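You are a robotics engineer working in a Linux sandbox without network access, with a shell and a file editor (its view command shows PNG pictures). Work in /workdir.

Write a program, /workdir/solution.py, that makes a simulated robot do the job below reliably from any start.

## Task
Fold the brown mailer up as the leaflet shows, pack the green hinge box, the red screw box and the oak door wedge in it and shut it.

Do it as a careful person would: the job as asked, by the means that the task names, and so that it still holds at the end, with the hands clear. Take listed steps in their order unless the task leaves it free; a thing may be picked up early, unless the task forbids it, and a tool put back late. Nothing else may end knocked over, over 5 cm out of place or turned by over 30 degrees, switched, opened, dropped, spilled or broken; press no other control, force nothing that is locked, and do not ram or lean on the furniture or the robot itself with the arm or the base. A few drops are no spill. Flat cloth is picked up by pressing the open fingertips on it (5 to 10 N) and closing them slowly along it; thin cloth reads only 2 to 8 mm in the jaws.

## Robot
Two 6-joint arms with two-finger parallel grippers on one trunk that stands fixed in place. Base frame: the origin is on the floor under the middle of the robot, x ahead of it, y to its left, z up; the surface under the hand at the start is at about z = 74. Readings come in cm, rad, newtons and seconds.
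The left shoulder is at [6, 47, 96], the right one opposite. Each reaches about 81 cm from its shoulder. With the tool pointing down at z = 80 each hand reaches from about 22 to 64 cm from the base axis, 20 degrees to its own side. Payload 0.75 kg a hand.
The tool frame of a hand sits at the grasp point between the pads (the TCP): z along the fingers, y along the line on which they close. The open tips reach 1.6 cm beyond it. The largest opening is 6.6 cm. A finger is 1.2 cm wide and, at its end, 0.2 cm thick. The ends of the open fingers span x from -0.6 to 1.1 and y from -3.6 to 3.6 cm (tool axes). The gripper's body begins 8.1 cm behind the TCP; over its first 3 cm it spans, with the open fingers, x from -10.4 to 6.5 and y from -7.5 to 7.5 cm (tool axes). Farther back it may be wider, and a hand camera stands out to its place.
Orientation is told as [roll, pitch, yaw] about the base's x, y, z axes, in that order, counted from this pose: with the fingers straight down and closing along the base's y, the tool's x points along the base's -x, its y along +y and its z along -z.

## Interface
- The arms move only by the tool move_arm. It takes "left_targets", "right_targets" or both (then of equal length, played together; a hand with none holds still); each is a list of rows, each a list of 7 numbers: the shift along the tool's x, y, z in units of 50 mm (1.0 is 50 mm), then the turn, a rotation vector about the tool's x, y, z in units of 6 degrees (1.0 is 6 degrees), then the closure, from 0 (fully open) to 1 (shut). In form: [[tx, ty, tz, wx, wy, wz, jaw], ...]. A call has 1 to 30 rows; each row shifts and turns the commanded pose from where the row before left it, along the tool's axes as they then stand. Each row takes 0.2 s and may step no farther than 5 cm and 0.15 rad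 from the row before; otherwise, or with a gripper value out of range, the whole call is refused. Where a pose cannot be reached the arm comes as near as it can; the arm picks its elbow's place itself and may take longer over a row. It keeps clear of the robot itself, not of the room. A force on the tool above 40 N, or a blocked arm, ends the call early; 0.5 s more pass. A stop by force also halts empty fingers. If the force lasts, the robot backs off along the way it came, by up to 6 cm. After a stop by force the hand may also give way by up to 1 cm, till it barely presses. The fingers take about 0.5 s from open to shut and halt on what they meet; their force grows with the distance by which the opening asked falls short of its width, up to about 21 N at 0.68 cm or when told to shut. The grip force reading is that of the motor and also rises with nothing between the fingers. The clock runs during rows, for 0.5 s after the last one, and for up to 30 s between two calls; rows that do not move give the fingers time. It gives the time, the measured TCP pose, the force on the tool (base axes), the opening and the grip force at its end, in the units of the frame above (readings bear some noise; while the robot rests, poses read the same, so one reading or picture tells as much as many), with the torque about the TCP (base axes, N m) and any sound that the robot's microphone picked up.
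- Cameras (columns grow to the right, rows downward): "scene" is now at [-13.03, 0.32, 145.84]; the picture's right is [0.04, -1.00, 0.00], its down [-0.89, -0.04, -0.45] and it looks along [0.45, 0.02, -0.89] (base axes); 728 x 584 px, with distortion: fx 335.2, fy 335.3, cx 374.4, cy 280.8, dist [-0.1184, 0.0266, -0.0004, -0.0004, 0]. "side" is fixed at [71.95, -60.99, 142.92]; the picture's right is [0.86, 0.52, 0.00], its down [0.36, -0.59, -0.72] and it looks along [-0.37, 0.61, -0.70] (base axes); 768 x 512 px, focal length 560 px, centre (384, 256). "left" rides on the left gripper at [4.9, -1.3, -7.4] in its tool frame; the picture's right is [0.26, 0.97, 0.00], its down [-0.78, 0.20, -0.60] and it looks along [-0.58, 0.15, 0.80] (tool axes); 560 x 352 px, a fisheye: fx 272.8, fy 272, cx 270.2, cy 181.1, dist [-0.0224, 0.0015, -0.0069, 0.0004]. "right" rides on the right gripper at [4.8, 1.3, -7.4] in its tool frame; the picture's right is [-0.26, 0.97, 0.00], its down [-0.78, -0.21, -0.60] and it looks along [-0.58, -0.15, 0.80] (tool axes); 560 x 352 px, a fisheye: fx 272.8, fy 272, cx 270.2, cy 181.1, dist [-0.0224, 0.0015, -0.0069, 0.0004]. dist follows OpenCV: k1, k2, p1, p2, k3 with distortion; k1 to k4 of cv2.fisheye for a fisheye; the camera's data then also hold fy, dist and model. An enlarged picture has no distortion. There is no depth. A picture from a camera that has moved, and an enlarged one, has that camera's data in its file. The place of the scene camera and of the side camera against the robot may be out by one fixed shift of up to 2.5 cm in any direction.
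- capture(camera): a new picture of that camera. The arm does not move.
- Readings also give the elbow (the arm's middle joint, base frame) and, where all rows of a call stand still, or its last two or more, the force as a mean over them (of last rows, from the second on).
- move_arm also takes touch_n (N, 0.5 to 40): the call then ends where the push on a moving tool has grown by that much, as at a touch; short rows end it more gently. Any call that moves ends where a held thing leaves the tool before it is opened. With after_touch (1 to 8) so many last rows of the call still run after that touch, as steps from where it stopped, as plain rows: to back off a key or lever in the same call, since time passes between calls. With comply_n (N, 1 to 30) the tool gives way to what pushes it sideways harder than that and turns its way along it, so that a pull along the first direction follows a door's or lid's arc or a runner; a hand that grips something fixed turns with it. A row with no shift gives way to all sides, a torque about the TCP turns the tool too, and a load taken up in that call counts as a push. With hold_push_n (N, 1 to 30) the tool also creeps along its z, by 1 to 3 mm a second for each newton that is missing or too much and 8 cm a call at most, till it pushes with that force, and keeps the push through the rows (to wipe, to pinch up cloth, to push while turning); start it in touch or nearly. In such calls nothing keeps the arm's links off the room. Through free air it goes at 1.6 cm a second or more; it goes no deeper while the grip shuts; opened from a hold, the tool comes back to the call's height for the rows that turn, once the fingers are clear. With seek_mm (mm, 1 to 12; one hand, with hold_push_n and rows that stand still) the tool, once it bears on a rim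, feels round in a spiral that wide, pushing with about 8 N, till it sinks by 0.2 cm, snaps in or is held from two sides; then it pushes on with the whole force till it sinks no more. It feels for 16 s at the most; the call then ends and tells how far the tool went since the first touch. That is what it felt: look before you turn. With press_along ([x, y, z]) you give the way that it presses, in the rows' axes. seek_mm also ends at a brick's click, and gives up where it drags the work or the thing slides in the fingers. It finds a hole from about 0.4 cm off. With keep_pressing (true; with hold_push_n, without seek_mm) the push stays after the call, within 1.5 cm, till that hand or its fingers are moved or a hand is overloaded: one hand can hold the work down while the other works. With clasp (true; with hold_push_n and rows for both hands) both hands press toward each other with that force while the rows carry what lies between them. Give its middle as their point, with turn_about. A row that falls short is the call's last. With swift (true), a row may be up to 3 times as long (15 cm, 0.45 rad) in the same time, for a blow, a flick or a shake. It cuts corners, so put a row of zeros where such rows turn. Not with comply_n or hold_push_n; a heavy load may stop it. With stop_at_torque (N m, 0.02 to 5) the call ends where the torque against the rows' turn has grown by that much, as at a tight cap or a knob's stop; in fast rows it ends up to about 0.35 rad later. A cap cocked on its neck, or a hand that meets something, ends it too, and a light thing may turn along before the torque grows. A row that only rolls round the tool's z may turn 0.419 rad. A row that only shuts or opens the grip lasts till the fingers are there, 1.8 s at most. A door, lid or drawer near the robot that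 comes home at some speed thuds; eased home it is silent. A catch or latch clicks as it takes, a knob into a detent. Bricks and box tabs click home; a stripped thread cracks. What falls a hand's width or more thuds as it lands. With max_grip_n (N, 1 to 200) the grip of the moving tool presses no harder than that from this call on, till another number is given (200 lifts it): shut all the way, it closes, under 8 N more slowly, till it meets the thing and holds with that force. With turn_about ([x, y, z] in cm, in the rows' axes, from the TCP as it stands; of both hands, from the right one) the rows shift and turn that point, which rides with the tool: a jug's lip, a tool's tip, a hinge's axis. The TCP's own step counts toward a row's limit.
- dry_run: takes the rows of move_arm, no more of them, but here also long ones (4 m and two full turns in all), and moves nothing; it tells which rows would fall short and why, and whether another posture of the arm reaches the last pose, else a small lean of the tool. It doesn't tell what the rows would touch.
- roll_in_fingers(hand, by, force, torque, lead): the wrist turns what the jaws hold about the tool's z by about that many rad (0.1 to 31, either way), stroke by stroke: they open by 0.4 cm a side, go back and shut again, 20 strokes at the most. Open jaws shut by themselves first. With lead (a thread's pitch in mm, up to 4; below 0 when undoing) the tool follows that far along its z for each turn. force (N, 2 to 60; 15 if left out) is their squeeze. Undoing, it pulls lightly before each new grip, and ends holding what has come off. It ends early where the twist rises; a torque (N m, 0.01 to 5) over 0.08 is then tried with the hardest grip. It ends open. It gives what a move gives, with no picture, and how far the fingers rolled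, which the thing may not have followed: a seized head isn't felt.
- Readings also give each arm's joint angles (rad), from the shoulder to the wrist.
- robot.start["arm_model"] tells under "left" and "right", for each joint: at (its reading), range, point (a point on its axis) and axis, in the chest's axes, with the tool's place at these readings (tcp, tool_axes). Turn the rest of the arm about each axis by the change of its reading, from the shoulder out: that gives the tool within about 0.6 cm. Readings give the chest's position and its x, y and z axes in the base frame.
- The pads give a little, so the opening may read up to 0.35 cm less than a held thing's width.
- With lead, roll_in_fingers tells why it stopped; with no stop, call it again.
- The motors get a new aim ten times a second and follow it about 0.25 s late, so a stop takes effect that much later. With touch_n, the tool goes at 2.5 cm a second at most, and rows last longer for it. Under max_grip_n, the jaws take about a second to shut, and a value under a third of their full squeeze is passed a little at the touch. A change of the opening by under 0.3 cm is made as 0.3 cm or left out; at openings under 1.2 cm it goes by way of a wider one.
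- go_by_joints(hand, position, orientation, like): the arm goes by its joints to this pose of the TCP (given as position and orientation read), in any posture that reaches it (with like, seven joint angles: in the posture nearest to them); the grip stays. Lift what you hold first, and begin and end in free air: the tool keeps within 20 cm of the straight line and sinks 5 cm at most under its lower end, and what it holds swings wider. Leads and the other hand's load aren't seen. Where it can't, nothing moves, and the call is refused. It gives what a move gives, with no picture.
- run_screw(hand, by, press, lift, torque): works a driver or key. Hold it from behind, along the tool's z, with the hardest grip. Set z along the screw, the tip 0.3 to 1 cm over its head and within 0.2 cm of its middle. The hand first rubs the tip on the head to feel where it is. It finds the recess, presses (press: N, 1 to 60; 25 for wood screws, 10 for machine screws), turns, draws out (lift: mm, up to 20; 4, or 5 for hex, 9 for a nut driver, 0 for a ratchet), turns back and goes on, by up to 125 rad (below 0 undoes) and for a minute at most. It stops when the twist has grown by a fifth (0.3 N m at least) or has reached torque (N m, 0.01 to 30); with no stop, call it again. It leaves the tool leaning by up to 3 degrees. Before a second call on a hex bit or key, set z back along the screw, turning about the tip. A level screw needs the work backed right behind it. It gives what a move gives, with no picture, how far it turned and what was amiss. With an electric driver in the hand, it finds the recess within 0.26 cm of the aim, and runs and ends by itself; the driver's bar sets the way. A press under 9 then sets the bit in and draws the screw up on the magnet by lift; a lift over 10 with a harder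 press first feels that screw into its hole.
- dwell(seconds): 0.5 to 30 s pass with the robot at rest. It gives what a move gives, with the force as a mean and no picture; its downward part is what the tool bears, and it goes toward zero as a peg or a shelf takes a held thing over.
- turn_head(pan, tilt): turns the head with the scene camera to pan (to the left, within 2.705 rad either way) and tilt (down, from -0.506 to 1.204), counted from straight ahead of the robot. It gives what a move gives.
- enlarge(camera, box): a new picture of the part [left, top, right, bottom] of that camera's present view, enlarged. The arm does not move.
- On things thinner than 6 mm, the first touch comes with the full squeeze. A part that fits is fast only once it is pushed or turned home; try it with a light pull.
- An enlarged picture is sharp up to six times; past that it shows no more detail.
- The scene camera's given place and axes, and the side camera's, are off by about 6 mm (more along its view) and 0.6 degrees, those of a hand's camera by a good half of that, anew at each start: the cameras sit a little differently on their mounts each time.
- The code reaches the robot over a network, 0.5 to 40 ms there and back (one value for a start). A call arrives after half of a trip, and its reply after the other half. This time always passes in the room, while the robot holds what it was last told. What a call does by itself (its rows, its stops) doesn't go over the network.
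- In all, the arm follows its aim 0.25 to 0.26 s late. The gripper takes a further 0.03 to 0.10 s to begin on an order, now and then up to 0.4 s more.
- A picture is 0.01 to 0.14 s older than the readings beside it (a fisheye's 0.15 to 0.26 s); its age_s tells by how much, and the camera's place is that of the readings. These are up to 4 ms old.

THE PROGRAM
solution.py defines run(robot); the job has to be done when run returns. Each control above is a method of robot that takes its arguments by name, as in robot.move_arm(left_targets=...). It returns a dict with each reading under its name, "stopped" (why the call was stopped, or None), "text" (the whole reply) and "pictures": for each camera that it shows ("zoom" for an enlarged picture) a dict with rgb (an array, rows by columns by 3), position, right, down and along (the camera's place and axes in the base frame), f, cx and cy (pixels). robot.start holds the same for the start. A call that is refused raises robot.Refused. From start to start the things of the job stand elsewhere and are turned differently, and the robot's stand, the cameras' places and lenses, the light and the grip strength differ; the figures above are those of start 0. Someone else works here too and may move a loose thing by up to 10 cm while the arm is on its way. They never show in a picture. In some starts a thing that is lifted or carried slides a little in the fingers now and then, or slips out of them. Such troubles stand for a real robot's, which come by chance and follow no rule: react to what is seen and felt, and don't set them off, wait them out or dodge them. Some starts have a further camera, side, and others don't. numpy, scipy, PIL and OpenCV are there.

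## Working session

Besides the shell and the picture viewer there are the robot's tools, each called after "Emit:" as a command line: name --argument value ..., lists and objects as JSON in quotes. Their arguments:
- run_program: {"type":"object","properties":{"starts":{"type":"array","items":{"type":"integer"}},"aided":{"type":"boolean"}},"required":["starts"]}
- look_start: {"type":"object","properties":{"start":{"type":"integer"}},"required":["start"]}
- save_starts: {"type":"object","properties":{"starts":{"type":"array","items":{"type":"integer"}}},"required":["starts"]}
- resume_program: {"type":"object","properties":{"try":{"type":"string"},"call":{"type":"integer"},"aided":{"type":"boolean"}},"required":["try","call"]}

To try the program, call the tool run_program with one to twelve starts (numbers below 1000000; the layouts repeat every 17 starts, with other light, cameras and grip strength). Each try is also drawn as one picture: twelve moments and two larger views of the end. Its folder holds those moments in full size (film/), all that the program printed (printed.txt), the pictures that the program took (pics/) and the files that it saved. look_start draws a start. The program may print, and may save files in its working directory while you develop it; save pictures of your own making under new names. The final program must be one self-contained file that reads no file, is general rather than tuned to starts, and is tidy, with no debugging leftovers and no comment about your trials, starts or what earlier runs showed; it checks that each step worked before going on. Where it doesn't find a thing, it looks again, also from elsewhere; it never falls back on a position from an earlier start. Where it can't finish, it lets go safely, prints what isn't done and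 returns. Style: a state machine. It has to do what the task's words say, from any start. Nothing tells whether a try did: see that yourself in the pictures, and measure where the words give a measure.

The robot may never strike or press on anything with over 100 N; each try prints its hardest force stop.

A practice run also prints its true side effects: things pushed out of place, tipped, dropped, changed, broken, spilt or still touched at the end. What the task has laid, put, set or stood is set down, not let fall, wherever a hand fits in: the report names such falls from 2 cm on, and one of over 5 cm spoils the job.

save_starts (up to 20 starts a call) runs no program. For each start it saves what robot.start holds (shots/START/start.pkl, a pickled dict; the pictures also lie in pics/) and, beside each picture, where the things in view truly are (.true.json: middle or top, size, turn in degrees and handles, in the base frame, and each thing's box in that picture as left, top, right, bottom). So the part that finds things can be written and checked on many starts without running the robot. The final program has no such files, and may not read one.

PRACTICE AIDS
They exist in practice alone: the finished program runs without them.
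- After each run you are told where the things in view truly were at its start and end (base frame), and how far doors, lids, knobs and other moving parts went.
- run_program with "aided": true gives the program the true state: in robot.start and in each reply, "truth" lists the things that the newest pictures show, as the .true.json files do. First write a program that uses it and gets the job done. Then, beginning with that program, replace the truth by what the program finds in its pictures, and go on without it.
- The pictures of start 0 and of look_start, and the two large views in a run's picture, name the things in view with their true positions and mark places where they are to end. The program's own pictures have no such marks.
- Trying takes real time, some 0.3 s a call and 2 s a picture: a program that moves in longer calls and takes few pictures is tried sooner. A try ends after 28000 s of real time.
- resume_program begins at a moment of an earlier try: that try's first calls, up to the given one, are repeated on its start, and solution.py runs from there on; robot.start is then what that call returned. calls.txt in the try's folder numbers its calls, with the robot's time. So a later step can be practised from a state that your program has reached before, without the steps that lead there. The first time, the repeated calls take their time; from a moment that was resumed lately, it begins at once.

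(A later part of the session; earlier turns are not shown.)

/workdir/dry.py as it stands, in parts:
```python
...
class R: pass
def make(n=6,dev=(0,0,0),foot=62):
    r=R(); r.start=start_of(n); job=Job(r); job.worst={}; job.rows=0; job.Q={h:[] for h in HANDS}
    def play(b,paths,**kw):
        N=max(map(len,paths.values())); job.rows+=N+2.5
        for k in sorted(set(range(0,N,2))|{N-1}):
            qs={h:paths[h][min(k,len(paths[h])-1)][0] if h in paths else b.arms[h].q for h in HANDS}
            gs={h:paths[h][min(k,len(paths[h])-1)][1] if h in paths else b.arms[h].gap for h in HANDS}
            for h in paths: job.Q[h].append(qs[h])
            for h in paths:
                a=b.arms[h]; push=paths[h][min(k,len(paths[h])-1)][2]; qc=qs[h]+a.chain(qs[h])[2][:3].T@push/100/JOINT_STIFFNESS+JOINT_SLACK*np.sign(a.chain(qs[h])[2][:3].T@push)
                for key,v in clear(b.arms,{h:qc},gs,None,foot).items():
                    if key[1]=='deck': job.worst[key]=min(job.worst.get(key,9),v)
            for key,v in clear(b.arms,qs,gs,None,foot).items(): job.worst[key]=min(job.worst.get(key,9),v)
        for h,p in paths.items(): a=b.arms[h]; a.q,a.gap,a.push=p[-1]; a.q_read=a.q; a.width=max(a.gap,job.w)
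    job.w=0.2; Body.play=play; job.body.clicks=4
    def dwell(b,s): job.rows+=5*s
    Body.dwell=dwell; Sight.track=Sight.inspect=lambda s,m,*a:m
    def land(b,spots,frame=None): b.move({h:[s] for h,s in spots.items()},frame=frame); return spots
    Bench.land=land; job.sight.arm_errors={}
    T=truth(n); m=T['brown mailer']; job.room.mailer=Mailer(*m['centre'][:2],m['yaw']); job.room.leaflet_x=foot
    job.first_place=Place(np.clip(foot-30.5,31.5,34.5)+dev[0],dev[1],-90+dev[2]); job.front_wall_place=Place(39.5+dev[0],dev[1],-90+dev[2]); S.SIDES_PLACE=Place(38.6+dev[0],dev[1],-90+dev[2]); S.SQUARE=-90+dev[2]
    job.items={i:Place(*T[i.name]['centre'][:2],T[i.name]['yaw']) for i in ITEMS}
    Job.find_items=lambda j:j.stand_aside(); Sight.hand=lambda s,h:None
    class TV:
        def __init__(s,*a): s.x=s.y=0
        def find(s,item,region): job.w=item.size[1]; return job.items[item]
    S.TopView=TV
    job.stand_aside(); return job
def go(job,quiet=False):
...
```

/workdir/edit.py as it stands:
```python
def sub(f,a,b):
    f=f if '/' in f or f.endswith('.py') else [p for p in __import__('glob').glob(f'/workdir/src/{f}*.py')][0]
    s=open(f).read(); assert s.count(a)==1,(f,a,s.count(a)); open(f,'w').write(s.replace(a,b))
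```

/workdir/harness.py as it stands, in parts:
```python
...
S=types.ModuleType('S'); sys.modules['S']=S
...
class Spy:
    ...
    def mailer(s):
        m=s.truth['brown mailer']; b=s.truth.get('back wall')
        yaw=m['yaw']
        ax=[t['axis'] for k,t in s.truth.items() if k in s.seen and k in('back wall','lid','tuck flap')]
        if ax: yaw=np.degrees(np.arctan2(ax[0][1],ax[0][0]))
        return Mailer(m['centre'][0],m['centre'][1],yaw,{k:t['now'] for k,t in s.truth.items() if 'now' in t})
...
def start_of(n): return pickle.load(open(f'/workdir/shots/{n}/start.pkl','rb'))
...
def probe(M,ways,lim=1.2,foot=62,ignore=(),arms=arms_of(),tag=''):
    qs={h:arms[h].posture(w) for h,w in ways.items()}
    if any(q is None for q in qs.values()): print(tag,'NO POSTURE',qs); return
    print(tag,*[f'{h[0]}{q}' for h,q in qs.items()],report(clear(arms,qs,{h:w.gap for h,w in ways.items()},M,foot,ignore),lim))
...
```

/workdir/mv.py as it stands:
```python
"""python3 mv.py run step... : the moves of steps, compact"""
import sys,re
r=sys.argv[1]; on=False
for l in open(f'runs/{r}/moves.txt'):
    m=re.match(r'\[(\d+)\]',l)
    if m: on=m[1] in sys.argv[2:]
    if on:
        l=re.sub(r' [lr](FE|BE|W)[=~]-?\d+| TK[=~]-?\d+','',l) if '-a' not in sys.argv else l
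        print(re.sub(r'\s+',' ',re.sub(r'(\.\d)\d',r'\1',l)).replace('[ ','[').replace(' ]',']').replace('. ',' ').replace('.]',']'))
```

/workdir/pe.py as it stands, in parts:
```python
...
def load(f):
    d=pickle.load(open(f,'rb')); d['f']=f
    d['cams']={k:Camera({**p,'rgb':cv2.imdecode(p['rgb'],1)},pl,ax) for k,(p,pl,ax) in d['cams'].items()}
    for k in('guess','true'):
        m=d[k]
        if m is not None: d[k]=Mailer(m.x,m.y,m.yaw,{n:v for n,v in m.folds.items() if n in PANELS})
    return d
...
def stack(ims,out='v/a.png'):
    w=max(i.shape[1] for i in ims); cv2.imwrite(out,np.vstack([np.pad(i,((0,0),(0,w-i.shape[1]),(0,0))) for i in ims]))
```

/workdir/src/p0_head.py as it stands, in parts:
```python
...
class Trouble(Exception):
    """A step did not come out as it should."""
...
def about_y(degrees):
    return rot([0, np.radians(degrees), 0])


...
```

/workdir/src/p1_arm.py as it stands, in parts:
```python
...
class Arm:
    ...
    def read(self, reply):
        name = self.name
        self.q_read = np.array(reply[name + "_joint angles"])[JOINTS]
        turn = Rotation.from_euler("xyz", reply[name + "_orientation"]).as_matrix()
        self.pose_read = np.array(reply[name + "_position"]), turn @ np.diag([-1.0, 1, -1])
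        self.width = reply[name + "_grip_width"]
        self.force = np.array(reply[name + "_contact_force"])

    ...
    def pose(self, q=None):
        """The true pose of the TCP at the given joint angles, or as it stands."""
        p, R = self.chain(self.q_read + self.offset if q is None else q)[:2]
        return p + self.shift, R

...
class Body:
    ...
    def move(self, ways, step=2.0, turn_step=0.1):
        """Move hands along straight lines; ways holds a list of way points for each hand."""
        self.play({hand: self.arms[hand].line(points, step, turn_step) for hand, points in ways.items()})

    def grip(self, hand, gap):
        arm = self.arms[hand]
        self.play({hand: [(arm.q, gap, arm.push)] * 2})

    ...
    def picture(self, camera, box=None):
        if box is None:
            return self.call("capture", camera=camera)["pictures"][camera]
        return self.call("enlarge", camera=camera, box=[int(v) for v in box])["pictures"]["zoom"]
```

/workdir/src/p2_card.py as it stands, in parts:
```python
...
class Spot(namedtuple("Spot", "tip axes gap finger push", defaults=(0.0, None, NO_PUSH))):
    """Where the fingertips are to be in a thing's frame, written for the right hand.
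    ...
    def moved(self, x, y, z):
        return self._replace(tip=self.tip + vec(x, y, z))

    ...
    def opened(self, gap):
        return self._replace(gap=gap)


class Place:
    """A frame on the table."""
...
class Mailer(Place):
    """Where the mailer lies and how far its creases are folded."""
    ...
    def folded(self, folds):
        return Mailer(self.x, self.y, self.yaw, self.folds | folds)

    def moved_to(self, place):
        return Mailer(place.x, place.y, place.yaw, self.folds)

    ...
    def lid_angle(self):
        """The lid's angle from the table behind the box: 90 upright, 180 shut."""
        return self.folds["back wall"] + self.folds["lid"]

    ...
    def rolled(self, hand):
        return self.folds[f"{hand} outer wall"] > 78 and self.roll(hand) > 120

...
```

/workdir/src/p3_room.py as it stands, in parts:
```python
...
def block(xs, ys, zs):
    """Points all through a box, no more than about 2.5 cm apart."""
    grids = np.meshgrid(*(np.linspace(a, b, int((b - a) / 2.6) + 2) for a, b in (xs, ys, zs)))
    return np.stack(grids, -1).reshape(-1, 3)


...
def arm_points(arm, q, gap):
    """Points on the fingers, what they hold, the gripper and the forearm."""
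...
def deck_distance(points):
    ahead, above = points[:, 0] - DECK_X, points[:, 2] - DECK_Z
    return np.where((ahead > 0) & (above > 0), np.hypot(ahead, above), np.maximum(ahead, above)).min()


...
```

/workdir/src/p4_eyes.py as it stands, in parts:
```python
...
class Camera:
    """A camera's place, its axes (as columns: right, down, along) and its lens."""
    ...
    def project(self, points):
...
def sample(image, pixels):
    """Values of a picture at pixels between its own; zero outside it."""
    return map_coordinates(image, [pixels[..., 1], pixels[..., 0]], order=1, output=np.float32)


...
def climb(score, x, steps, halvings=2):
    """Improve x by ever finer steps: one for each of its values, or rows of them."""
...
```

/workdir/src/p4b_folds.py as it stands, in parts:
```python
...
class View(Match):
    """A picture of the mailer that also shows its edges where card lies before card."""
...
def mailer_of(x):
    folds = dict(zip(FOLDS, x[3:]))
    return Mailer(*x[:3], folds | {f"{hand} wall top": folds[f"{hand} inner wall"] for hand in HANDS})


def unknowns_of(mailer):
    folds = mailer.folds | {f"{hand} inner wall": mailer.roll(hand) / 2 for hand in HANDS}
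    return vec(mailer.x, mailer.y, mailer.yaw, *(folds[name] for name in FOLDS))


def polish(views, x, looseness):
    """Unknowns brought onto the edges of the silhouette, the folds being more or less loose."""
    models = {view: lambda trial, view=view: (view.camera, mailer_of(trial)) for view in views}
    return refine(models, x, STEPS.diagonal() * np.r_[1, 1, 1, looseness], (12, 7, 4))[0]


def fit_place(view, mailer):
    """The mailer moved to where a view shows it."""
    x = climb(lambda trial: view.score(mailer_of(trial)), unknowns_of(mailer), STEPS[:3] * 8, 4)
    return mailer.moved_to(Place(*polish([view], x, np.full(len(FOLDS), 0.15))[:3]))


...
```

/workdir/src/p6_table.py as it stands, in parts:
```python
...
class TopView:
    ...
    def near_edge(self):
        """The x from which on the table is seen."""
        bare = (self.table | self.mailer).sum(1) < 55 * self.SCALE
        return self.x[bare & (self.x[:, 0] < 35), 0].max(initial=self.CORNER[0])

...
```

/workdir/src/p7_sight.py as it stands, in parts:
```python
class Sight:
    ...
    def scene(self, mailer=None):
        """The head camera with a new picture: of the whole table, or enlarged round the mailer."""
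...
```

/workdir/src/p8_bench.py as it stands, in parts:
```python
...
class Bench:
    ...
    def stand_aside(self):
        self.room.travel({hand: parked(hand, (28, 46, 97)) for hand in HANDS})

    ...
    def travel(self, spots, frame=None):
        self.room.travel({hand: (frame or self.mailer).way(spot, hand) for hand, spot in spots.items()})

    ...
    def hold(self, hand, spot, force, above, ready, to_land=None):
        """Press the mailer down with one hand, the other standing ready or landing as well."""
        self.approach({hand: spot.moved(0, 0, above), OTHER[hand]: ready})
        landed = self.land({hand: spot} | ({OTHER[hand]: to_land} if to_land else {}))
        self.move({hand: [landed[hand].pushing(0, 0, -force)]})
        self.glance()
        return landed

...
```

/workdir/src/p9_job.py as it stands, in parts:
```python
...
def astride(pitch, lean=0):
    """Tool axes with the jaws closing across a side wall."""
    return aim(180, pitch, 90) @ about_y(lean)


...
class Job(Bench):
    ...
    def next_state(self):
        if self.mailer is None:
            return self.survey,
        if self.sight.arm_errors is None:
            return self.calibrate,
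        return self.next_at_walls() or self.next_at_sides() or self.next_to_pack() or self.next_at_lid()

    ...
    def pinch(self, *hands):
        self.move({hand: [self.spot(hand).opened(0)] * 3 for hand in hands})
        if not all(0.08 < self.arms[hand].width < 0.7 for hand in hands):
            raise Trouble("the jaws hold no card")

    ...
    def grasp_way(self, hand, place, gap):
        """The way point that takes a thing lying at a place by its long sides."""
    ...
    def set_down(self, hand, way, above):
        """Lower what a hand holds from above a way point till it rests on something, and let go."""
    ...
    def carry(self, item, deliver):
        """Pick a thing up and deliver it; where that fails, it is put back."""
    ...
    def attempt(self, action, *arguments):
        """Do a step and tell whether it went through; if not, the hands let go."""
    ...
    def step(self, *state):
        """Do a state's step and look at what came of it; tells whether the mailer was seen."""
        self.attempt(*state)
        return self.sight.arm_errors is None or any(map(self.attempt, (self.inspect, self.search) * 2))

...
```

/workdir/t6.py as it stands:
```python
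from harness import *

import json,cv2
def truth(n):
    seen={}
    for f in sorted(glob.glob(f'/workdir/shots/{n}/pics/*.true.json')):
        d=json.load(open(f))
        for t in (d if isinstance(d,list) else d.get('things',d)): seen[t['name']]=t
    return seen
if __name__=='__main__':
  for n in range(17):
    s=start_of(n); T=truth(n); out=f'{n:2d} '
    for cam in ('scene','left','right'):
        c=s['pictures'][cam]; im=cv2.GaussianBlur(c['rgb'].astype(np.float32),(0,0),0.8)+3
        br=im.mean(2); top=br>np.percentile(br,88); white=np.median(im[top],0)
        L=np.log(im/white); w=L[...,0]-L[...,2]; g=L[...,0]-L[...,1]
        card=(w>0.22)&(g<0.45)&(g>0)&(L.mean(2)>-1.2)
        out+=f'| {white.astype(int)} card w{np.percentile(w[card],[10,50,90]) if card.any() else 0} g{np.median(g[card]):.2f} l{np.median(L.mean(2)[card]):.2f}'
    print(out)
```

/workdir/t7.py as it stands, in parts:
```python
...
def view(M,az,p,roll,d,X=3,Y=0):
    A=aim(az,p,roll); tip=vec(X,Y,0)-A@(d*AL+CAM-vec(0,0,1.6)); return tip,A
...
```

```bash
cd /workdir && for a in "081_start22 22" "081_start32 24" "081_start17 24" "081_start30 26"; do python3 mv.py $a | cut -c1-250; done; grep -h "roll_sides\|raise_side right" runs/081_start{22,32,17,30}/log.txt | cut -c1-200
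```

```text
[22] roll_sides @429 
 433 l[7.9 0.1 3.1]<[8.7 0 2.5] F[-5 2 1] w1.8 r[7.7 0.1 2.9]<[8.7 0 2.5] F[-4 3 -0] w1.7 B~84 F=87 lI=74 lid~-22 rI=82 rT=84 |[39.8, 0.2, 74.1] -91 t0 
 434 l[9.0 0.1 3.1]<[9.2 0 2.6] F[-6 3 0] w1.7 r[8.9 0.2 3.0]<[9.2 0 2.6] F[-4 2 -2] w0.9 B~84 F=86 lI=82 lT=84 lid~-22 rI=112 rT=68 |[39.7, 0.2, 74.2] -91 t0 
 435 l[9.0 0.0 3.3]<[9.2 0 3.1] F[-6 5 -2] w1.6 r[9.0 0.2 2.9]<[9.2 0 3.0] F[-8 4 -2] w0.8 B~84 F=86 lI=88 lT=80 lid~-22 rI=110 rT=70 |[39.5, 0.2, 74.3] -91 t1 
 436 l[11.0 0.0 11.8]<[10.6 0 11.9] F[-3 3 -1] w4.9 B~84 F~86 lI=45 lO=51 lT=51 lid~-22 rI=107 rT=73 |[39.3, 0.1, 74.7] -90 t3 
 437 r[9.0 0.1 3.2]<[9.2 0 3.0] F[6 -2 4] w0.9 B~84 F~86 lI=45 lO=50 lT=51 lid~-22 rI=100 rT=80 |[39.8, 0.0, 74.3] -90 t1 
 438 r[9.2 0.2 3.1]<[9.2 0 3.0] F[2 -1 1] w2.2 B~84 F~86 lI=45 lO=50 lT=51 lid~-22 rI=100 rT=80 |[39.8, 0.2, 74.1] -90 t0 
 439 r[9.2 -0.2 2.6]<[9.2 0 3.0] F[-5 4 -2] w2.2 B~84 F~86 lI=45 lO=50 lT=51 lid~-22 rI=100 rT=80 |[39.8, 0.2, 74.1] -90 t0 
 440 r[10.5 -0.5 11.6]<[10.6 0 11.9] F[-3 5 -3] w4.9 B~84 F~86 lI=45 lO=50 lT=51 lid~-22 rI=100 rT=80 |[39.8, 0.2, 74.1] -90 t0 
[24] roll_sides @456 
 460 l[8 0.3 3.1]<[8.7 0 2.5] F[-4 2 0] w1.7 r[7.9 0.2 2.9]<[8.7 0 2.5] F[-4 2 -0] w1.7 B~83 F=87 lI=82 lT=85 lid~-22 rI=83 rT=84 |[40.9, 0.7, 74.1] -90 t0 
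 461 l[8.9 0.3 3.0]<[9.2 0 2.6] F[-5 3 -3] w1.5 r[9.1 0.2 2.9]<[9.2 0 2.6] F[-3 3 0] w1.1 B~83 F=87 lT=80 lid~-22 rI=104 rT=71 |[40.9, 0.8, 74.1] -90 t0 
 462 l[9.1 0.4 3.1]<[9.2 0 3.0] F[-5 3 -1] w1.0 r[9.2 0.2 2.9]<[9.2 0 2.9] F[-6 4 -1] w0.9 B~83 F=87 lI=107 lT=70 lid~-22 rI=109 rT=70 |[40.5, 0.8, 74.1] -89 t0 
 463 l[10.4 -0.0 11.9]<[10.6 0 11.9] F[-3 5 -3] w4.9 B~83 F~87 lI=108 lT=70 lid~-22 rI=110 rT=69 |[40.5, 0.8, 74.5] -90 t2 
 464 r[9.2 0.2 3.1]<[9.2 0 2.9] F[6 -2 4] w0.9 B~83 F~87 lI=62 lO=51 lT=47 lid~-22 rI=100 rT=80 |[40.9, 0.6, 74.3] -89 t1 
 465 r[9.3 0.0 2.7]<[9.2 0 2.9] F[4 -2 1] w2.2 B~83 F~87 lI=61 lO=51 lT=47 lid~-22 rI=100 rT=79 |[40.9, 0.7, 74.1] -90 t0 
 466 r[9.4 -0.2 2.5]<[9.2 0 2.9] F[-5 3 -3] w2.2 B~83 F~87 lI=61 lO=51 lT=47 lid~-22 rI=100 rT=79 |[40.9, 0.7, 74.1] -90 t0 
 467 r[10.6 -0.4 11.5]<[10.6 0 11.9] F[-3 4 -3] w4.9 B~83 F~87 lI=61 lO=51 lT=47 lid~-22 rI=100 rT=79 |[40.9, 0.7, 74.1] -90 t0 
[24] roll_sides @458 
 462 l[8.2 0.0 2.8]<[8.7 0 2.5] F[-4 3 -1] w1.3 r[8.5 0.2 2.8]<[8.7 0 2.5] F[-2 3 -1] w1.3 B~82 F=85 lI=100 lT=73 lid~-21 rI=100 rT=73 |[40.8, 1.1, 74.1] -90 t0 
 463 l[9.1 0.0 2.7]<[9.2 0 2.6] F[-6 3 -0] w0.9 r[9.3 0.1 2.8]<[9.2 0 2.6] F[-6 3 -2] w0.8 B~82 F=85 lI=109 lT=71 lid~-21 rI=110 rT=70 |[40.8, 1.1, 74.2] -90 t0 
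 464 l[9.1 -0.0 2.7]<[9.2 0 2.7] F[-6 3 1] w0.8 r[9.4 0.2 2.8]<[9.2 0 2.8] F[-7 5 -1] w0.8 B~82 F=85 lI=109 lT=71 lid~-21 rI=110 rT=70 |[39.4, 0.4, 74.2] -90 t0 
 465 l[9.1 -0.0 2.9]<[9.2 0 2.7] F[5 -4 5] w0.9 B~82 F=85 lI=101 lT=80 lid~-21 rI=109 rT=71 |[39.5, 0.3, 74.3] -91 t1 
 466 l[9.0 0.1 2.9]<[9.2 0 2.7] F[1 -1 -1] w2.2 B~82 F=86 lI=100 lT=79 lid~-21 rI=106 rT=74 |[39.4, 0.4, 74.7] -90 t3 
 467 l[9.2 -0.0 2.2]<[9.2 0 2.7] F[-5 4 -4] w2.2 B~82 F=86 lI=100 lT=79 lid~-21 rI=106 rT=74 |[39.3, 0.4, 74.8] -90 t4 
 468 l[10.5 -0.3 11.6]<[10.6 0 11.9] F[-3 3 -3] w5.0 B~82 F~86 lI=100 lT=79 lid~-21 rI=106 rT=75 |[39.3, 0.4, 74.8] -90 t4 
 469 r[9.4 0.2 3.1]<[9.2 0 2.8] F[4 -2 2] w0.9 B~82 F~86 lI=100 lT=79 lid~-21 rI=101 rT=80 |[39.7, 0.3, 74.3] -89 t1 
 470 r[9.4 0.0 2.9]<[9.2 0 2.8] F[1 -1 2] w2.2 B~82 F~86 lI=100 lT=79 lid~-21 rI=101 rT=78 |[39.7, 0.3, 74.1] -89 t0 
 471 r[9.5 -0.3 2.5]<[9.2 0 2.8] F[-5 4 -2] w2.2 B~82 F~86 lI=100 lT=79 lid~-21 rI=101 rT=78 |[39.7, 0.3, 74.1] -89 t0 
 472 r[10.8 -0.6 11.6]<[10.6 0 11.9] F[-3 4 -4] w4.9 B~82 F~86 lI=100 lT=79 lid~-21 rI=101 rT=78 |[39.7, 0.3, 74.1] -89 t0 
[26] roll_sides @496 
 500 l[8.1 0.4 2.9]<[8.7 0 2.5] F[-3 2 2] w1.6 r[8.1 0.1 2.9]<[8.7 0 2.5] F[-4 2 -1] w1.6 B~83 F=86 lT=79 lid~-22 rI=87 rT=81 |[39.9, 0.5, 74.1] -90 t0 
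 501 l[9.2 0.3 2.9]<[9.2 0 2.6] F[-4 3 1] w0.9 r[9.3 0.0 2.9]<[9.2 0 2.6] F[-4 3 -1] w0.9 B~83 F=86 lI=110 lT=70 lid~-22 rI=110 rT=69 |[40.0, 0.5, 74.1] -90 t0 
 502 l[9.2 0.3 2.9]<[9.2 0 2.9] F[-6 4 -0] w0.8 r[9.2 0.0 2.8]<[9.2 0 2.9] F[-7 4 -2] w0.9 B~83 F=86 lI=109 lT=71 lid~-22 rI=109 rT=71 |[38.4, -0.1, 74.1] -89 t0 
 503 l[9.3 0.3 3.1]<[9.2 0 2.9] F[7 -3 6] w0.9 B~83 F=86 lI=101 lT=80 lid~-22 rI=108 rT=72 |[38.5, -0.2, 74.3] -90 t1 
 504 l[9.1 0.4 3.2]<[9.2 0 2.9] F[0 1 0] w2.1 B~83 F=87 lI=100 lT=79 lid~-22 rI=106 rT=75 |[38.4, -0.1, 74.7] -90 t3 
 505 l[9.2 -0.0 2.5]<[9.2 0 2.9] F[-5 3 -4] w2.1 B~83 F=87 lI=100 lT=79 lid~-22 rI=105 rT=75 |[38.4, -0.1, 74.7] -90 t3 
 506 l[10.4 -0.2 11.6]<[10.6 0 11.9] F[-3 4 -4] w4.9 B~83 F~87 lI=100 lT=79 lid~-22 rI=105 rT=75 |[38.4, -0.1, 74.7] -90 t3 
 507 r[9.3 0.0 3.0]<[9.2 0 2.9] F[5 -3 4] w0.9 B~83 F~87 lI=100 lT=79 lid~-22 rI=101 rT=80 |[38.7, -0.1, 74.3] -89 t1 
 508 r[9.4 -0.0 2.7]<[9.2 0 2.9] F[3 -1 2] w2.2 B~83 F~87 lI=100 lT=79 lid~-22 rI=100 rT=79 |[38.7, -0.1, 74.1] -90 t0 
 509 r[9.4 -0.3 2.5]<[9.2 0 2.9] F[-5 3 -4] w2.2 B~83 F~87 lI=100 lT=79 lid~-22 rI=100 rT=79 |[38.7, -0.1, 74.1] -90 t0 
 510 r[10.6 -0.4 11.7]<[10.6 0 11.9] F[-3 4 -3] w4.9 B~83 F~87 lI=100 lT=79 lid~-22 rI=100 rT=79 |[38.7, -0.1, 74.1] -90 t0 
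[21] @412 raise_side right t774: B=84 lid=-23 F=88 lO=39 lI=5 rO=36 rI=7 lFE=85 lBE=91 lW=0 rFE=78 rBE=91 rW=-1 TK=2  |[39.6, 0.5, 0] -89 t0
[22] @429 roll_sides t813: B=88 lid=-23 F=88 lO=50 lI=49 rO=90 rI=94 lFE=90 lBE=90 lW=1 rFE=90 rBE=90 rW=-1 TK=3 lT=51 rT=80 |[40.1, 0.5, 0] -89 t0
[23] @445 roll_sides t868: B=91 lid=-22 F=90 lO=89 lI=84 rO=90 rI=94 lFE=90 lBE=90 lW=2 rFE=90 rBE=90 rW=-0 TK=2 lT=80 rT=80 |[38.7, -0.2, 0] -89 t0
[23] @439 raise_side right t852: B=85 lid=-24 F=87 lO=36 lI=7 rO=37 rI=6 lFE=84 lBE=89 lW=-1 rFE=81 rBE=98 rW=-2 TK=-4  |[39.9, 0.6, 0] -90 t0
[24] @456 roll_sides t891: B=89 lid=-25 F=88 lO=48 lI=56 rO=90 rI=86 lFE=90 lBE=90 lW=-0 rFE=90 rBE=90 rW=-2 TK=1 rT=79 lT=47 |[40.3, 0.4, 0] -90 t0
[25] @472 roll_sides t940: B=90 lid=-23 F=91 lO=89 lI=94 rO=90 rI=86 lFE=90 lBE=90 lW=1 rFE=90 rBE=90 rW=-1 TK=-1 rT=80 lT=79 |[38.5, -0.1, 0] -89 t0
[23] @442 raise_side right t852: B=84 lid=-22 F=86 lO=37 lI=7 rO=37 rI=8 lFE=82 lBE=89 lW=-1 rFE=87 rBE=94 rW=-2 TK=-5  |[39.8, 0.8, 0] -90 t0
[24] @458 roll_sides t897: B=91 lid=-24 F=90 lO=89 lI=69 rO=90 rI=93 lFE=90 lBE=90 lW=3 rFE=90 rBE=90 rW=-0 TK=4 lT=79 rT=78 |[39.2, 0.3, 0] -89 t0
[25] @480 raise_side right t933: B=83 lid=-22 F=86 lO=36 lI=7 rO=36 rI=7 lFE=80 lBE=90 lW=2 rFE=84 rBE=96 rW=0 TK=-4  |[40.0, 0.6, 0] -90 t0
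[26] @496 roll_sides t978: B=89 lid=-23 F=89 lO=89 lI=88 rO=89 rI=89 lFE=90 lBE=90 lW=2 rFE=90 rBE=90 rW=0 TK=-0 lT=79 rT=79 |[39.1, 0.3, 0] -89 t0
```

```bash
cd /workdir && export OMP_NUM_THREADS=1 && cat > _e.py <<'EOF'
from edit import sub
sub('p4b','''def fit_place(view, mailer):
    """The mailer moved to where a view shows it."""
    x = climb(lambda trial: view.score(mailer_of(trial)), unknowns_of(mailer), STEPS[:3] * 8, 4)
    return mailer.moved_to(Place(*polish([view], x, np.full(len(FOLDS), 0.15))[:3]))
''','''def fit_place(view, mailer, free=()):
    """The mailer moved to where a view shows it; of its folds only the free ones may have changed."""
    def score(trial):
        return view.score(mailer_of(trial))

    loose = np.isin(FOLDS, free)
    x = climb(score, unknowns_of(mailer), STEPS[:3] * 8, 4)
    x = climb(score, x, STEPS[3:][loose])
    seen = mailer_of(polish([view], x, np.where(loose, 0.5, 0.15)))
    return mailer.moved_to(seen).folded({name: seen.folds[name] for name in free})
''')
EOF
python3 _e.py; cat > t32.py <<'EOF'
from harness import *
import glob
def cam(c): p=dict(c[0]); p['rgb']=cv2.imdecode(p['rgb'],1); return Camera(p,c[1],c[2])
for f in sorted(glob.glob('runs/08*/obs_3[0-9]_*.pkl')+glob.glob('runs/075*/obs_3[0-9]_*.pkl')):
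    d=pickle.load(open(f,'rb'))
    if d['kind']!='track' or d['state'].split()[0] not in('crease_tuck_flap','tuck_in','press_lid'): continue
    g=d['guess']; v=View(cam(d['cams']['scene']),g); a=fit_place(v,g,['lid']); b=fit_place(v,g,['lid','tuck flap']); T=d['true']
    print(f[5:30],d['state'][:8],f"guess {g.lid_angle():.0f} got {a.lid_angle():.0f} {b.lid_angle():.0f} true {T.lid_angle():.0f} {'lid' in d['seen']} TK {g.folds['tuck flap']:.0f} {b.folds['tuck flap']:.0f} {T.folds['tuck flap']:.0f}",vec(a.x-T.x,a.y-T.y))
EOF
python3 t32.py
```

```text
075_start10/obs_30_081.pk press_li guess 160 got 163 160 true 160 True TK 98 116 104 [-0.03 -0.04]
075_start10/obs_30_082.pk press_li guess 160 got 163 163 true 160 True TK 98 121 104 [-0.04 -0.05]
075_start2/obs_30_081.pkl press_li guess 165 got 163 165 true 164 True TK 94 79 101 [-0.   -0.03]
075_start2/obs_30_082.pkl press_li guess 165 got 163 163 true 164 True TK 94 94 101 [-0.   -0.03]
081_start17/obs_31_082.pk crease_t guess 133 got 133 133 true 134 True TK -2 -1 -1 [-0.12  0.02]
081_start17/obs_31_083.pk crease_t guess 133 got 129 129 true 133 True TK -2 -2 -1 [-0.1   0.02]
081_start17/obs_32_085.pk tuck_in guess 131 got 130 131 true 132 True TK 49 46 46 [-0.11  0.02]
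081_start17/obs_32_086.pk tuck_in guess 131 got 140 140 true 127 True TK 49 52 46 [-0.11 -0.01]
081_start17/obs_33_088.pk press_li guess 163 got 159 151 true 164 True TK 96 101 102 [-0.11  0.  ]
081_start17/obs_33_089.pk press_li guess 163 got 163 163 true 164 True TK 96 108 102 [-0.11 -0.01]
081_start22/obs_30_079.pk crease_t guess 135 got 135 135 true 135 True TK -1 -6 -1 [-0.03  0.05]
081_start22/obs_30_080.pk crease_t guess 135 got 135 135 true 134 True TK -1 0 -1 [ 0.02 -0.01]
081_start22/obs_31_082.pk tuck_in guess 130 got 129 129 true 131 True TK 50 50 48 [-0.02  0.05]
081_start22/obs_31_083.pk tuck_in guess 130 got 131 131 true 131 True TK 50 52 48 [-0.    0.08]
081_start22/obs_32_085.pk press_li guess 161 got 161 161 true 161 True TK 102 118 103 [ 0.02 -0.01]
081_start22/obs_32_086.pk press_li guess 161 got 161 161 true 161 True TK 102 118 103 [0.03 0.02]
081_start30/obs_33_088.pk crease_t guess 134 got 135 135 true 134 True TK -1 -8 -1 [0.   0.05]
081_start30/obs_33_089.pk crease_t guess 134 got 137 137 true 124 True TK -1 1 -1 [ 0.06 -0.  ]
081_start30/obs_34_091.pk crease_t guess 128 got 128 131 true 129 True TK 6 15 1 [0.06 0.07]
081_start30/obs_34_092.pk crease_t guess 128 got 131 131 true 121 True TK 6 15 1 [ 0.   -0.02]
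081_start30/obs_35_094.pk tuck_in guess 132 got 126 126 true 132 True TK 43 40 42 [-0.05  0.03]
081_start30/obs_35_095.pk tuck_in guess 132 got 129 129 true 127 True TK 43 46 43 [-0.01  0.06]
081_start30/obs_36_098.pk tuck_in guess 158 got 159 159 true 158 True TK 51 51 52 [-0.   -0.11]
081_start30/obs_36_099.pk tuck_in guess 158 got 159 159 true 150 True TK 51 54 52 [0.02 0.09]
081_start30/obs_37_101.pk press_li guess 164 got 164 166 true 164 True TK 104 119 101 [ 0.07 -0.1 ]
081_start30/obs_37_102.pk press_li guess 164 got 166 164 true 164 True TK 104 118 101 [0.06 0.  ]
081_start32/obs_32_084.pk crease_t guess 129 got 132 130 true 130 True TK 1 -5 -1 [-0.07 -0.14]
081_start32/obs_32_085.pk crease_t guess 129 got 133 133 true 130 True TK 1 19 -1 [ 0.01 -0.16]
081_start32/obs_33_087.pk tuck_in guess 131 got 131 131 true 132 True TK 45 42 43 [ 0.01 -0.13]
081_start32/obs_33_088.pk tuck_in guess 131 got 131 131 true 131 True TK 45 41 43 [ 0.05 -0.08]
081_start32/obs_34_090.pk press_li guess 165 got 165 165 true 163 True TK 101 104 102 [-0.05 -0.07]
081_start32/obs_34_091.pk press_li guess 165 got 165 165 true 163 True TK 101 104 102 [-0.03 -0.16]
```

```bash
cd /workdir && export OMP_NUM_THREADS=1 && cat > _e.py <<'EOF'
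from edit import sub
sub('p4b','''def fit_place(view, mailer, free=()):
    """The mailer moved to where a view shows it; of its folds only the free ones may have changed."""
    def score(trial):
        return view.score(mailer_of(trial))

    loose = np.isin(FOLDS, free)
    x = climb(score, unknowns_of(mailer), STEPS[:3] * 8, 4)
    x = climb(score, x, STEPS[3:][loose])
    seen = mailer_of(polish([view], x, np.where(loose, 0.5, 0.15)))
    return mailer.moved_to(seen).folded({name: seen.folds[name] for name in free})
''','''def fit_place(view, mailer):
    """The mailer moved to where a view shows it."""
    x = climb(lambda trial: view.score(mailer_of(trial)), unknowns_of(mailer), STEPS[:3] * 8, 4)
    return mailer.moved_to(Place(*polish([view], x, np.full(len(FOLDS), 0.15))[:3]))
''')
EOF
python3 _e.py; cat > t33.py <<'EOF'
# change of the box floor between scene pictures before/after packing
from harness import *
import glob,json
from PIL import Image
ims=[]
for r in ['081_start17','081_start22','081_start30','081_start32','075_start2','075_start10']:
    log=[l for l in open(f'runs/{r}/log.txt') if l.startswith('[') and (' pack' in l)]
    job=pickle.load(open(f'runs/{r}/ck_{int(log[-1][1:3]):02d}.pkl','rb'))['job']
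    fs=sorted(glob.glob(f'runs/{r}/pics/*scene.png'))[-3:]; prev=None; row=[]
    for f in fs:
        p=json.load(open(f[:-3]+'json')); p['rgb']=np.array(Image.open(f).convert('RGB'))
        c=Camera(p).moved(job.sight.head_error); M=job.mailer
        P=block((-8,8),(-1.5,4.5),(1,1)); X,Y=np.meshgrid(np.arange(-8,8.1,0.25),np.arange(4.5,-1.6,-0.25)); P=np.stack([X,Y,X*0+1.2],-1)@M.axes.T+M.origin
        px=c.project(P).reshape(*X.shape,2); sm=cv2.GaussianBlur(p['rgb'].astype(np.float32),(0,0),1)
        a=np.stack([sample(sm[...,k],px) for k in range(3)],-1); L=np.log(a+6); row.append(np.clip(a*2,0,255))
        if prev is not None:
            d=np.abs(L-prev).max(-1); print(r,f[-14:],[(int((d>t).sum()/16)) for t in (0.1,0.15,0.2,0.3)],np.median(d).round(3),np.percentile(d,40).round(3))
        prev=L
    ims.append(np.hstack(row))
cv2.imwrite('v/a.png',cv2.resize(np.vstack(ims)[...,::-1].astype(np.uint8),None,fx=4,fy=4))
EOF
python3 t33.py
```

```text
081_start17 /575_scene.png [42, 39, 36, 31] 0.047 0.025
081_start17 /598_scene.png [35, 23, 13, 4] 0.028 0.019
081_start22 /563_scene.png [40, 36, 34, 28] 0.029 0.014
081_start22 /587_scene.png [35, 24, 14, 4] 0.013 0.007
081_start30 /613_scene.png [43, 37, 35, 29] 0.041 0.018
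081_start30 /637_scene.png [42, 35, 30, 16] 0.069 0.04
081_start32 /592_scene.png [42, 37, 35, 30] 0.036 0.014
081_start32 /616_scene.png [32, 28, 24, 8] 0.022 0.013
075_start2 /518_scene.png [40, 37, 35, 29] 0.033 0.016
075_start2 /542_scene.png [29, 23, 18, 7] 0.015 0.011
075_start10 /511_scene.png [43, 39, 36, 28] 0.031 0.013
075_start10 /535_scene.png [33, 28, 23, 7] 0.012 0.008
```

View /workdir/v/a.png

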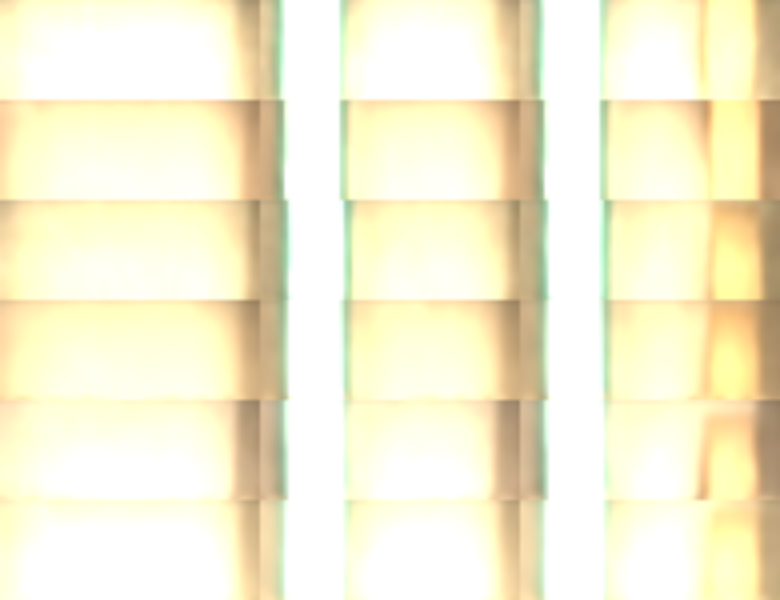

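```bash
cd /workdir && export OMP_NUM_THREADS=1 && cat > _e.py <<'EOF'
from edit import sub
# --- state logic
sub('p9','''TABS = 4
''','''TABS = 4
MOST_TRIES = 8
LOOKOUTS = (Spot(vec(25, 0, 20), aim(-90, 100), FULL_GAP), Spot(vec(24, 6, 18), aim(160, 80), FULL_GAP),
            Spot(vec(30, -2, 20), aim(45, 90), FULL_GAP))
''')
sub('p9','''def lid_folds(''','''def rocked(spot, angle):
    """A spot astride a side wall, with the jaws leaning further inward."""
    return spot._replace(axes=about_y(-angle) @ spot.axes)


def first_step(fold):
    """The state that is the first to bend a fold."""
    if "outer" in fold or "inner" in fold:
        return "curl_side", fold.split()[0]
    return ("lift_front_wall" if "front" in fold else "crease_tuck_flap" if "tuck" in fold else "lift_wing",)


def lid_folds(''')
sub('p9','''        """The folds that other panels hide or hold."""
        if self.packed:
            return [name for name in FOLDS if "lid" not in name and name not in ("back wall", "tuck flap")]
        return [f"{hand} {end} ear" for hand in HANDS for end in ENDS if self.mailer.folds[f"{hand} outer wall"] > 24]
''','''        """The folds that need no looking at: not made yet, or hidden or held by other panels."""
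        unmade = [name for name in FOLDS if not self.tries[first_step(name)]]
        if self.packed:
            return unmade + [name for name in FOLDS if "lid" not in name and name not in ("back wall", "tuck flap")]
        return unmade + [f"{hand} {end} ear" for hand in HANDS for end in ENDS if self.mailer.folds[f"{hand} outer wall"] > 24]
''')
sub('p9','view.near_edge() + 14.5','view.near_edge() + 16')
# --- unjam
sub('p9','''        jammed = {hand: arm.width > 1.2 for hand, arm in self.arms.items()}
        if not any''','''        for hand in filter(self.jammed, HANDS):
            spots[hand] = rocked(spots[hand], -7)
            self.move({hand: [spots[hand]] * 5}, turn_step=0.04)
        jammed = {hand: self.jammed(hand) for hand in HANDS}
        if not any''')
sub('p9','''    def seat_tabs(self, hand, pinch):
        """Rock the jaws inward on a pinched side, which draws its inner wall down along the outer one."""
        rocked = pinch._replace(axes=astride(97.5, -20))
        self.move({hand: [rocked] * 3}, turn_step=0.04)
        self.move({hand: [rocked.opened(2.2)] * 4})
''','''    def jammed(self, hand):
        """Whether the tabs of a pinched side drag on the floor short of their slots; rocking outward lifts them."""
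        return self.arms[hand].width > 1.2

    def seat_tabs(self, hand, pinch):
        """Rock the jaws inward on a pinched side, which draws its inner wall down along the outer one."""
        self.move({hand: [rocked(pinch, 12.5)] * 3}, turn_step=0.04)
        self.move({hand: [rocked(pinch, 12.5).opened(2.2)] * 4})
''')
# --- items
sub('p9','''        self.items, self.packed, self.unpressed = {}, [], []
''','''        self.items, self.packed, self.unpressed = {}, [], []
        self.floor_before = {}
''')
sub('p9','''    def find_items(self):
        self.stand_aside()
        view = TopView(self.sight.scene(), self.mailer)
        found = {item: view.find(item, view.x < self.room.leaflet_x) for item in ITEMS if item not in self.packed}
        self.items = {item: place for item, place in found.items() if place}
''','''    def on_table(self, camera):
        """The things that a camera shows outside the box, with their places."""
        view = TopView(camera, self.mailer)
        region = (view.x < self.room.leaflet_x) & ~(view.mailer & self.mailer.rolled(LEFT))
        found = {item: view.find(item, region) for item in ITEMS if item not in self.packed}
        return {item: place for item, place in found.items() if place}

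    def find_items(self):
        self.stand_aside()
        self.items = self.on_table(self.sight.scene())

    def locate(self, item):
        """Where a thing lies; if the head camera did not show it, the hands look from elsewhere."""
        for hand, spot in itertools.product(HANDS, LOOKOUTS):
            if item in self.items:
                break
            self.travel({hand: spot}, SIDES_PLACE)
            self.body.dwell(0.5)
            self.items = self.on_table(self.sight.hand(hand)) | self.items
        if item not in self.items:
            raise Trouble(f"the {item.name} is not to be seen")
        return self.items[item]
''')
sub('p9','''                options.append((-min(room, 1), abs(lean), abs(q[5] - SIGN[hand]), way))
''','''                options += [(-min(room, 1), abs(lean), abs(q[5] - SIGN[hand]), way)] * (room > 0)
''')
sub('p9','''        if item not in self.items:
            raise Trouble(f"the {item.name} is not to be seen")
        place, gap = self.items[item], min''','''        place, gap = self.locate(item), min''')
sub('p9','''        self.body.move({hand: [way]}, 1.2)
        self.body.grip(hand, 0)
''','''        self.body.move({hand: [way]}, 1.2)
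        if self.arms[hand].pose()[0][2] > way.p[2] + 1.1:
            raise Trouble(f"a finger has landed on the {item.name}")
        self.body.grip(hand, 0)
''')
sub('p9','''        def deliver(hand):
            end = self.grasp_way(hand, goal, 0)
            self.room.travel({hand: end._replace(p=end.p + 3 * UP)})
            self.set_down(hand, end, 5 * UP)

        place = self.items[item]
        taken = [other.origin for name, other in self.items.items() if name != item]
        spots = [Place(x, y * np.sign(place.y), 0) for y in (42, 47, 52) for x in range(int(self.front_wall_place.x) - 8, 54, 2)]
        goal = min(spots, key=lambda spot: np.linalg.norm(spot.origin - place.origin) + 10 * sum(
            max(0, 11 - np.linalg.norm(spot.origin - other)) for other in taken))
        self.carry(item, deliver)
        self.find_items()
''','''        def trouble_at(spot):
            distances = {other: np.linalg.norm(spot.origin - place.origin) for other, place in self.items.items()}
            return distances.pop(item) + 10 * sum(max(0, 11 - distance) for distance in distances.values())

        def deliver(hand):
            spots = [Place(x, -SIGN[hand] * y, 0) for y in (42, 47, 52) for x in range(int(self.front_wall_place.x) - 8, 54, 2)]
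            end = self.grasp_way(hand, min(spots, key=trouble_at), 0)
            self.room.travel({hand: end._replace(p=end.p + 3 * UP)})
            self.set_down(hand, end, 5 * UP)

        self.find_items()
        self.carry(item, deliver)
        self.find_items()
''')
sub('p9','''        """Lay a thing on the floor of the box."""
''','''        """Lay a thing on the floor of the box, and see that it has left the table and shows in there."""
        def is_in():
            self.find_items()
            floor = box_floor(self.sight.whole, self.mailer)
            change = np.abs(floor - self.floor_before.setdefault(item, floor)).max(1)
            return item not in self.items and np.mean(change > 0.15) > 0.08

''')
sub('p9','''        self.find_items()
        self.carry(item, deliver)
        self.packed.append(item)
''','''        if not is_in():
            self.carry(item, deliver)
            if not is_in():
                raise Trouble(f"the {item.name} does not show in the box")
        self.packed.append(item)
''')
sub('p6','''class TopView:''','''def box_floor(camera, mailer):
    """The colours, as logarithms, of the part of the box's floor that shows over its front wall."""
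    xs, ys = np.mgrid[-8:8.1:0.25, -1.5:4.6:0.25].reshape(2, -1)
    pixels = camera.project(np.c_[xs, ys, np.full_like(xs, 1.2)] @ mailer.axes.T + mailer.origin)
    smooth = cv2.GaussianBlur(camera.picture["rgb"].astype(np.float32), (0, 0), 1)
    return np.log(np.transpose([sample(plane, pixels) for plane in cv2.split(smooth)]) + 6)


class TopView:''')
# --- running
sub('p9','''        except Trouble as trouble:
            print(f"{action.__name__}: {trouble}")''','''        except (Trouble, ValueError, cv2.error) as trouble:
            print(f"{action.__name__}: {trouble}")''')
sub('p9','''    def run(self):
        while state := self.next_state():
            name = state[0].__name__, *state[1:]
            self.tries[name] += 1
            if self.tries[name] > (9 if name[0].endswith("blank") else 5) or not self.step(*state):
                print("Not done:", name)
                break
        self.attempt(self.stand_aside)
''','''    def left_to_do(self):
        folded = self.mailer is not None and all(map(self.mailer.rolled, HANDS))
        return (["folding the mailer up"] * (not folded)
                + [f"packing the {item.name}" for item in ITEMS if item not in self.packed] + ["shutting the lid"])

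    def run(self):
        while state := self.next_state():
            name = state[0].__name__, *state[1:]
            self.tries[name] += 1
            if self.tries[name] > MOST_TRIES or not self.step(*state):
                print(f"Gave up at {name[0]}. Not done: {', '.join(self.left_to_do())}.")
                break
        self.attempt(self.stand_aside)


def run(robot):
    Job(robot).run()
''')
EOF
python3 _e.py; sed -n 40,60p dry.py; cat > build.py <<'EOF'
import glob
open('/workdir/final.py','w').write('\n\n'.join(open(f).read().rstrip('\n')+'\n' for f in sorted(glob.glob('/workdir/src/p*.py'))))
EOF
python3 build.py; python3 -m pyflakes final.py 2>&1 | head; awk 'length>130' final.py | wc -l; wc final.py
```

```text
        if name[0]=='set_aside': job.items[st[1]]=Place(*job.arms[LEFT if job.items[st[1]].y>0 else RIGHT].pose()[0][:1],43*np.sign(job.items[st[1]].y),0)
        Q=np.array(job.Q[LEFT]+job.Q[RIGHT]); rp=report(job.worst,0.6)
        if len(Q) and (msg or rp or not quiet): print(' '.join(getattr(a,'name',a if isinstance(a,str) else '') for a in name),'%.0fs cpu%.1f'%(job.rows/5,time.time()-t),'q4min %.2f'%Q[:,4].min(),rp,msg)
        if msg: print(msg); break
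if __name__=='__main__':
    a=list(map(float,sys.argv[1:])); go(make(int(a[0]) if a else 6,a[1:4] or (0,0,0)),len(a)>1)
python3.13: No module named pyflakes
1
 1992 11528 95884 final.py
```

```bash
cd /workdir && export OMP_NUM_THREADS=1 && cat > _e.py <<'EOF'
from edit import sub
sub('p9','''            return item not in self.items and np.mean(change > 0.15) > 0.08
''','''            return np.mean(change > 0.12) > 0.05
''')
sub('p9','''        if not is_in():
            self.carry''','''        if not is_in() or item in self.items:
            self.carry''')
sub('p9','''and see that it has left the table and shows in there."""''','''and see that it shows there."""''')
sub('dry.py','''    S.TopView=TV
''','''    S.TopView=TV; S.box_floor=lambda *a:np.random.rand(50,3)*3
''')
EOF
python3 _e.py; timeout 500 python3 dry.py 8 | cut -c1-150 | grep -v "q4min 0.[0-9]*  $"; cat > t34.py <<'EOF'
from harness import *
import glob,json
from PIL import Image
M=Mailer(38.6,0,-89).folded(SIDES_ROLLED|{'front wall':90,'back wall':90,'lid':-22})
for h in HANDS:
  for sp in LOOKOUTS: probe(M,{h:SIDES_PLACE.way(sp,h)},2.5,60)
for r in ['081_start17','081_start22','081_start30','081_start32','075_start2','075_start10']:
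    log=[l for l in open(f'runs/{r}/log.txt') if l.startswith('[') and (' pack' in l)]
    job=pickle.load(open(f'runs/{r}/ck_{int(log[-1][1:3]):02d}.pkl','rb'))['job']; job.packed=[]
    for f in sorted(glob.glob(f'runs/{r}/pics/*scene.png'))[-3:]:
        p=json.load(open(f[:-3]+'json')); p['rgb']=np.array(Image.open(f).convert('RGB'))
        print(r,{i.name[:3]:p.origin[:2] for i,p in job.on_table(Camera(p).moved(job.sight.head_error)).items()})
EOF
python3 t34.py
```

```text
 l[ 0.66  0.06  1.86 -0.12  1.09 -2.41] 
 l[ 0.48  0.26  1.66  0.13  1.1  -0.77] 
 l[0.52 0.02 1.91 0.   1.22 1.32] 
 r[ 0.64  0.08  1.84 -0.12  1.08 -2.47] 
 r[ 0.48  0.29  1.62  0.13  1.11 -0.81] 
 r[0.5  0.04 1.87 0.   1.23 1.27] 
081_start17 {'gre': array([44.54, 41.82]), 'oak': array([ 49.57, -36.98]), 'red': array([ 31.64, -41.65])}
081_start17 {'oak': array([ 49.59, -36.98]), 'red': array([ 31.64, -41.66])}
081_start17 {'red': array([ 31.64, -41.68])}
081_start22 {'gre': array([30.86, 41.89]), 'oak': array([ 31.01, -52.01]), 'red': array([ 38.9 , -41.88])}
081_start22 {'oak': array([ 31.  , -52.01]), 'red': array([ 38.83, -42.08])}
081_start22 {'red': array([ 39.03, -42.08])}
081_start30 {'gre': array([38.97, 39.22]), 'oak': array([ 53.02, -42.3 ]), 'red': array([ 39.59, -41.99])}
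081_start30 {'oak': array([ 53.01, -42.31]), 'red': array([ 39.55, -41.98])}
081_start30 {'red': array([ 39.54, -42.03])}
081_start32 {'gre': array([32.66, 42.1 ]), 'oak': array([ 45.44, -41.67]), 'red': array([ 31.39, -36.49])}
081_start32 {'oak': array([ 45.43, -41.67]), 'red': array([ 31.37, -36.52])}
081_start32 {'red': array([ 31.39, -36.49])}
075_start2 {'gre': array([37.18, 42.11]), 'oak': array([ 29.52, -43.38]), 'red': array([ 56.69, -50.43])}
075_start2 {'oak': array([ 29.29, -43.17]), 'red': array([ 56.69, -50.43])}
075_start2 {'red': array([ 56.69, -50.43])}
075_start10 {'gre': array([25.23, 37.57]), 'oak': array([ 26.66, -39.52]), 'red': array([ 38.78, -42.17])}
075_start10 {'oak': array([ 26.67, -39.5 ]), 'red': array([ 38.65, -42.15])}
075_start10 {'red': array([ 38.74, -42.18])}Traceback (most recent call last):
  File "/workdir/dry.py", line 45, in <module>
    a=list(map(float,sys.argv[1:])); go(make(int(a[0]) if a else 6,a[1:4] or (0,0,0)),len(a)>1)
                                     ~~^^^^^^^^^^^^^^^^^^^^^^^^^^^^^^^^^^^^^^^^^^^^^^^^^^^^^^^^
  File "/workdir/dry.py", line 38, in go
    try: st[0](*st[1:]); job.inspect()
         ~~~~~^^^^^^^^^
  File "/workdir/src/p9_job.py", line 491, in set_aside
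    self.carry(item, deliver)
    ~~~~~~~~~~^^^^^^^^^^^^^^^
  File "/workdir/src/p9_job.py", line 468, in carry
    hand, start = self.pick(item)
                  ~~~~~~~~~^^^^^^
  File "/workdir/src/p9_job.py", line 433, in pick
    way = self.grasp_way(hand, place, gap)
  File "/workdir/src/p9_job.py", line 423, in grasp_way
    options += [(-min(room, 1), abs(lean), abs(q[5] - SIGN[hand]), way)] * (room > 0)
               ~~~~~~~~~~~~~~~~~~~~~~~~~~~~~~~~~~~~~~~~~~~~~~~~~~~~~~~~~~^~~~~~~~~~~~
TypeError: can't multiply sequence by non-int of type 'numpy.bool'
```

```bash
cd /workdir && export OMP_NUM_THREADS=1 && cat > _e.py <<'EOF'
from edit import sub
sub('p9','''            if q is not None:
                room = deck_distance(arm_points(arm, q - arm.offset, gap))
                options += [(-min(room, 1), abs(lean), abs(q[5] - SIGN[hand]), way)] * (room > 0)
''','''            room = -1 if q is None else deck_distance(arm_points(arm, q - arm.offset, gap))
            if room > 0:
                options.append((-min(room, 1), abs(lean), abs(q[5] - SIGN[hand]), way))
''')
EOF
python3 _e.py; timeout 500 python3 dry.py 8 | cut -c1-150 | grep -v "q4min 0.[0-9]*  $"; cat > t35.py <<'EOF'
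from harness import *
class R: start=start_of(6)
job=Job(R())
for y in (12,22,32,44,54):
    row=[]
    for x in (19,21,23,25,27,30,50,55,58,62):
        s=''
        for yaw in (0,30,60,90,120,150):
            try: job.grasp_way(LEFT,Place(x,y,yaw),6.59); s+='o'
            except Trouble: s+='.'
        row.append(f'{x}:{s}')
    print(y,*row)
EOF
python3 t35.py
```

```text
place_blank 14s cpu0.6 q4min 0.59 l.d405/right arm=-0.5 
lift_wing 22s cpu0.7 q4min 0.63 l.rail/right arm=0.6 
raise_lid 45s cpu1.3 q4min 0.77 r.cube/deck=0.2 
square_walls 42s cpu1.5 q4min 0.36 l.rail/right arm=0.4 l.finger/right arm=0.5 
12 19:o..... 21:ooo.oo 23:oooooo 25:oooooo 27:oooooo 30:oooooo 50:oooooo 55:oooooo 58:oooooo 62:oo.oo.
22 19:o..... 21:ooo.oo 23:oooooo 25:oooooo 27:oooooo 30:oooooo 50:oooooo 55:oooooo 58:oooooo 62:oooooo
32 19:o..... 21:ooo.oo 23:oooooo 25:oooooo 27:oooooo 30:oooooo 50:oooooo 55:oooooo 58:oooooo 62:oooooo
44 19:o..... 21:ooo.oo 23:oooooo 25:oooooo 27:oooooo 30:oooooo 50:oooooo 55:oooooo 58:oooooo 62:oooooo
54 19:o..... 21:ooo.oo 23:oooooo 25:oooooo 27:oooooo 30:oooooo 50:oooooo 55:oooooo 58:oooooo 62:oooooo
```

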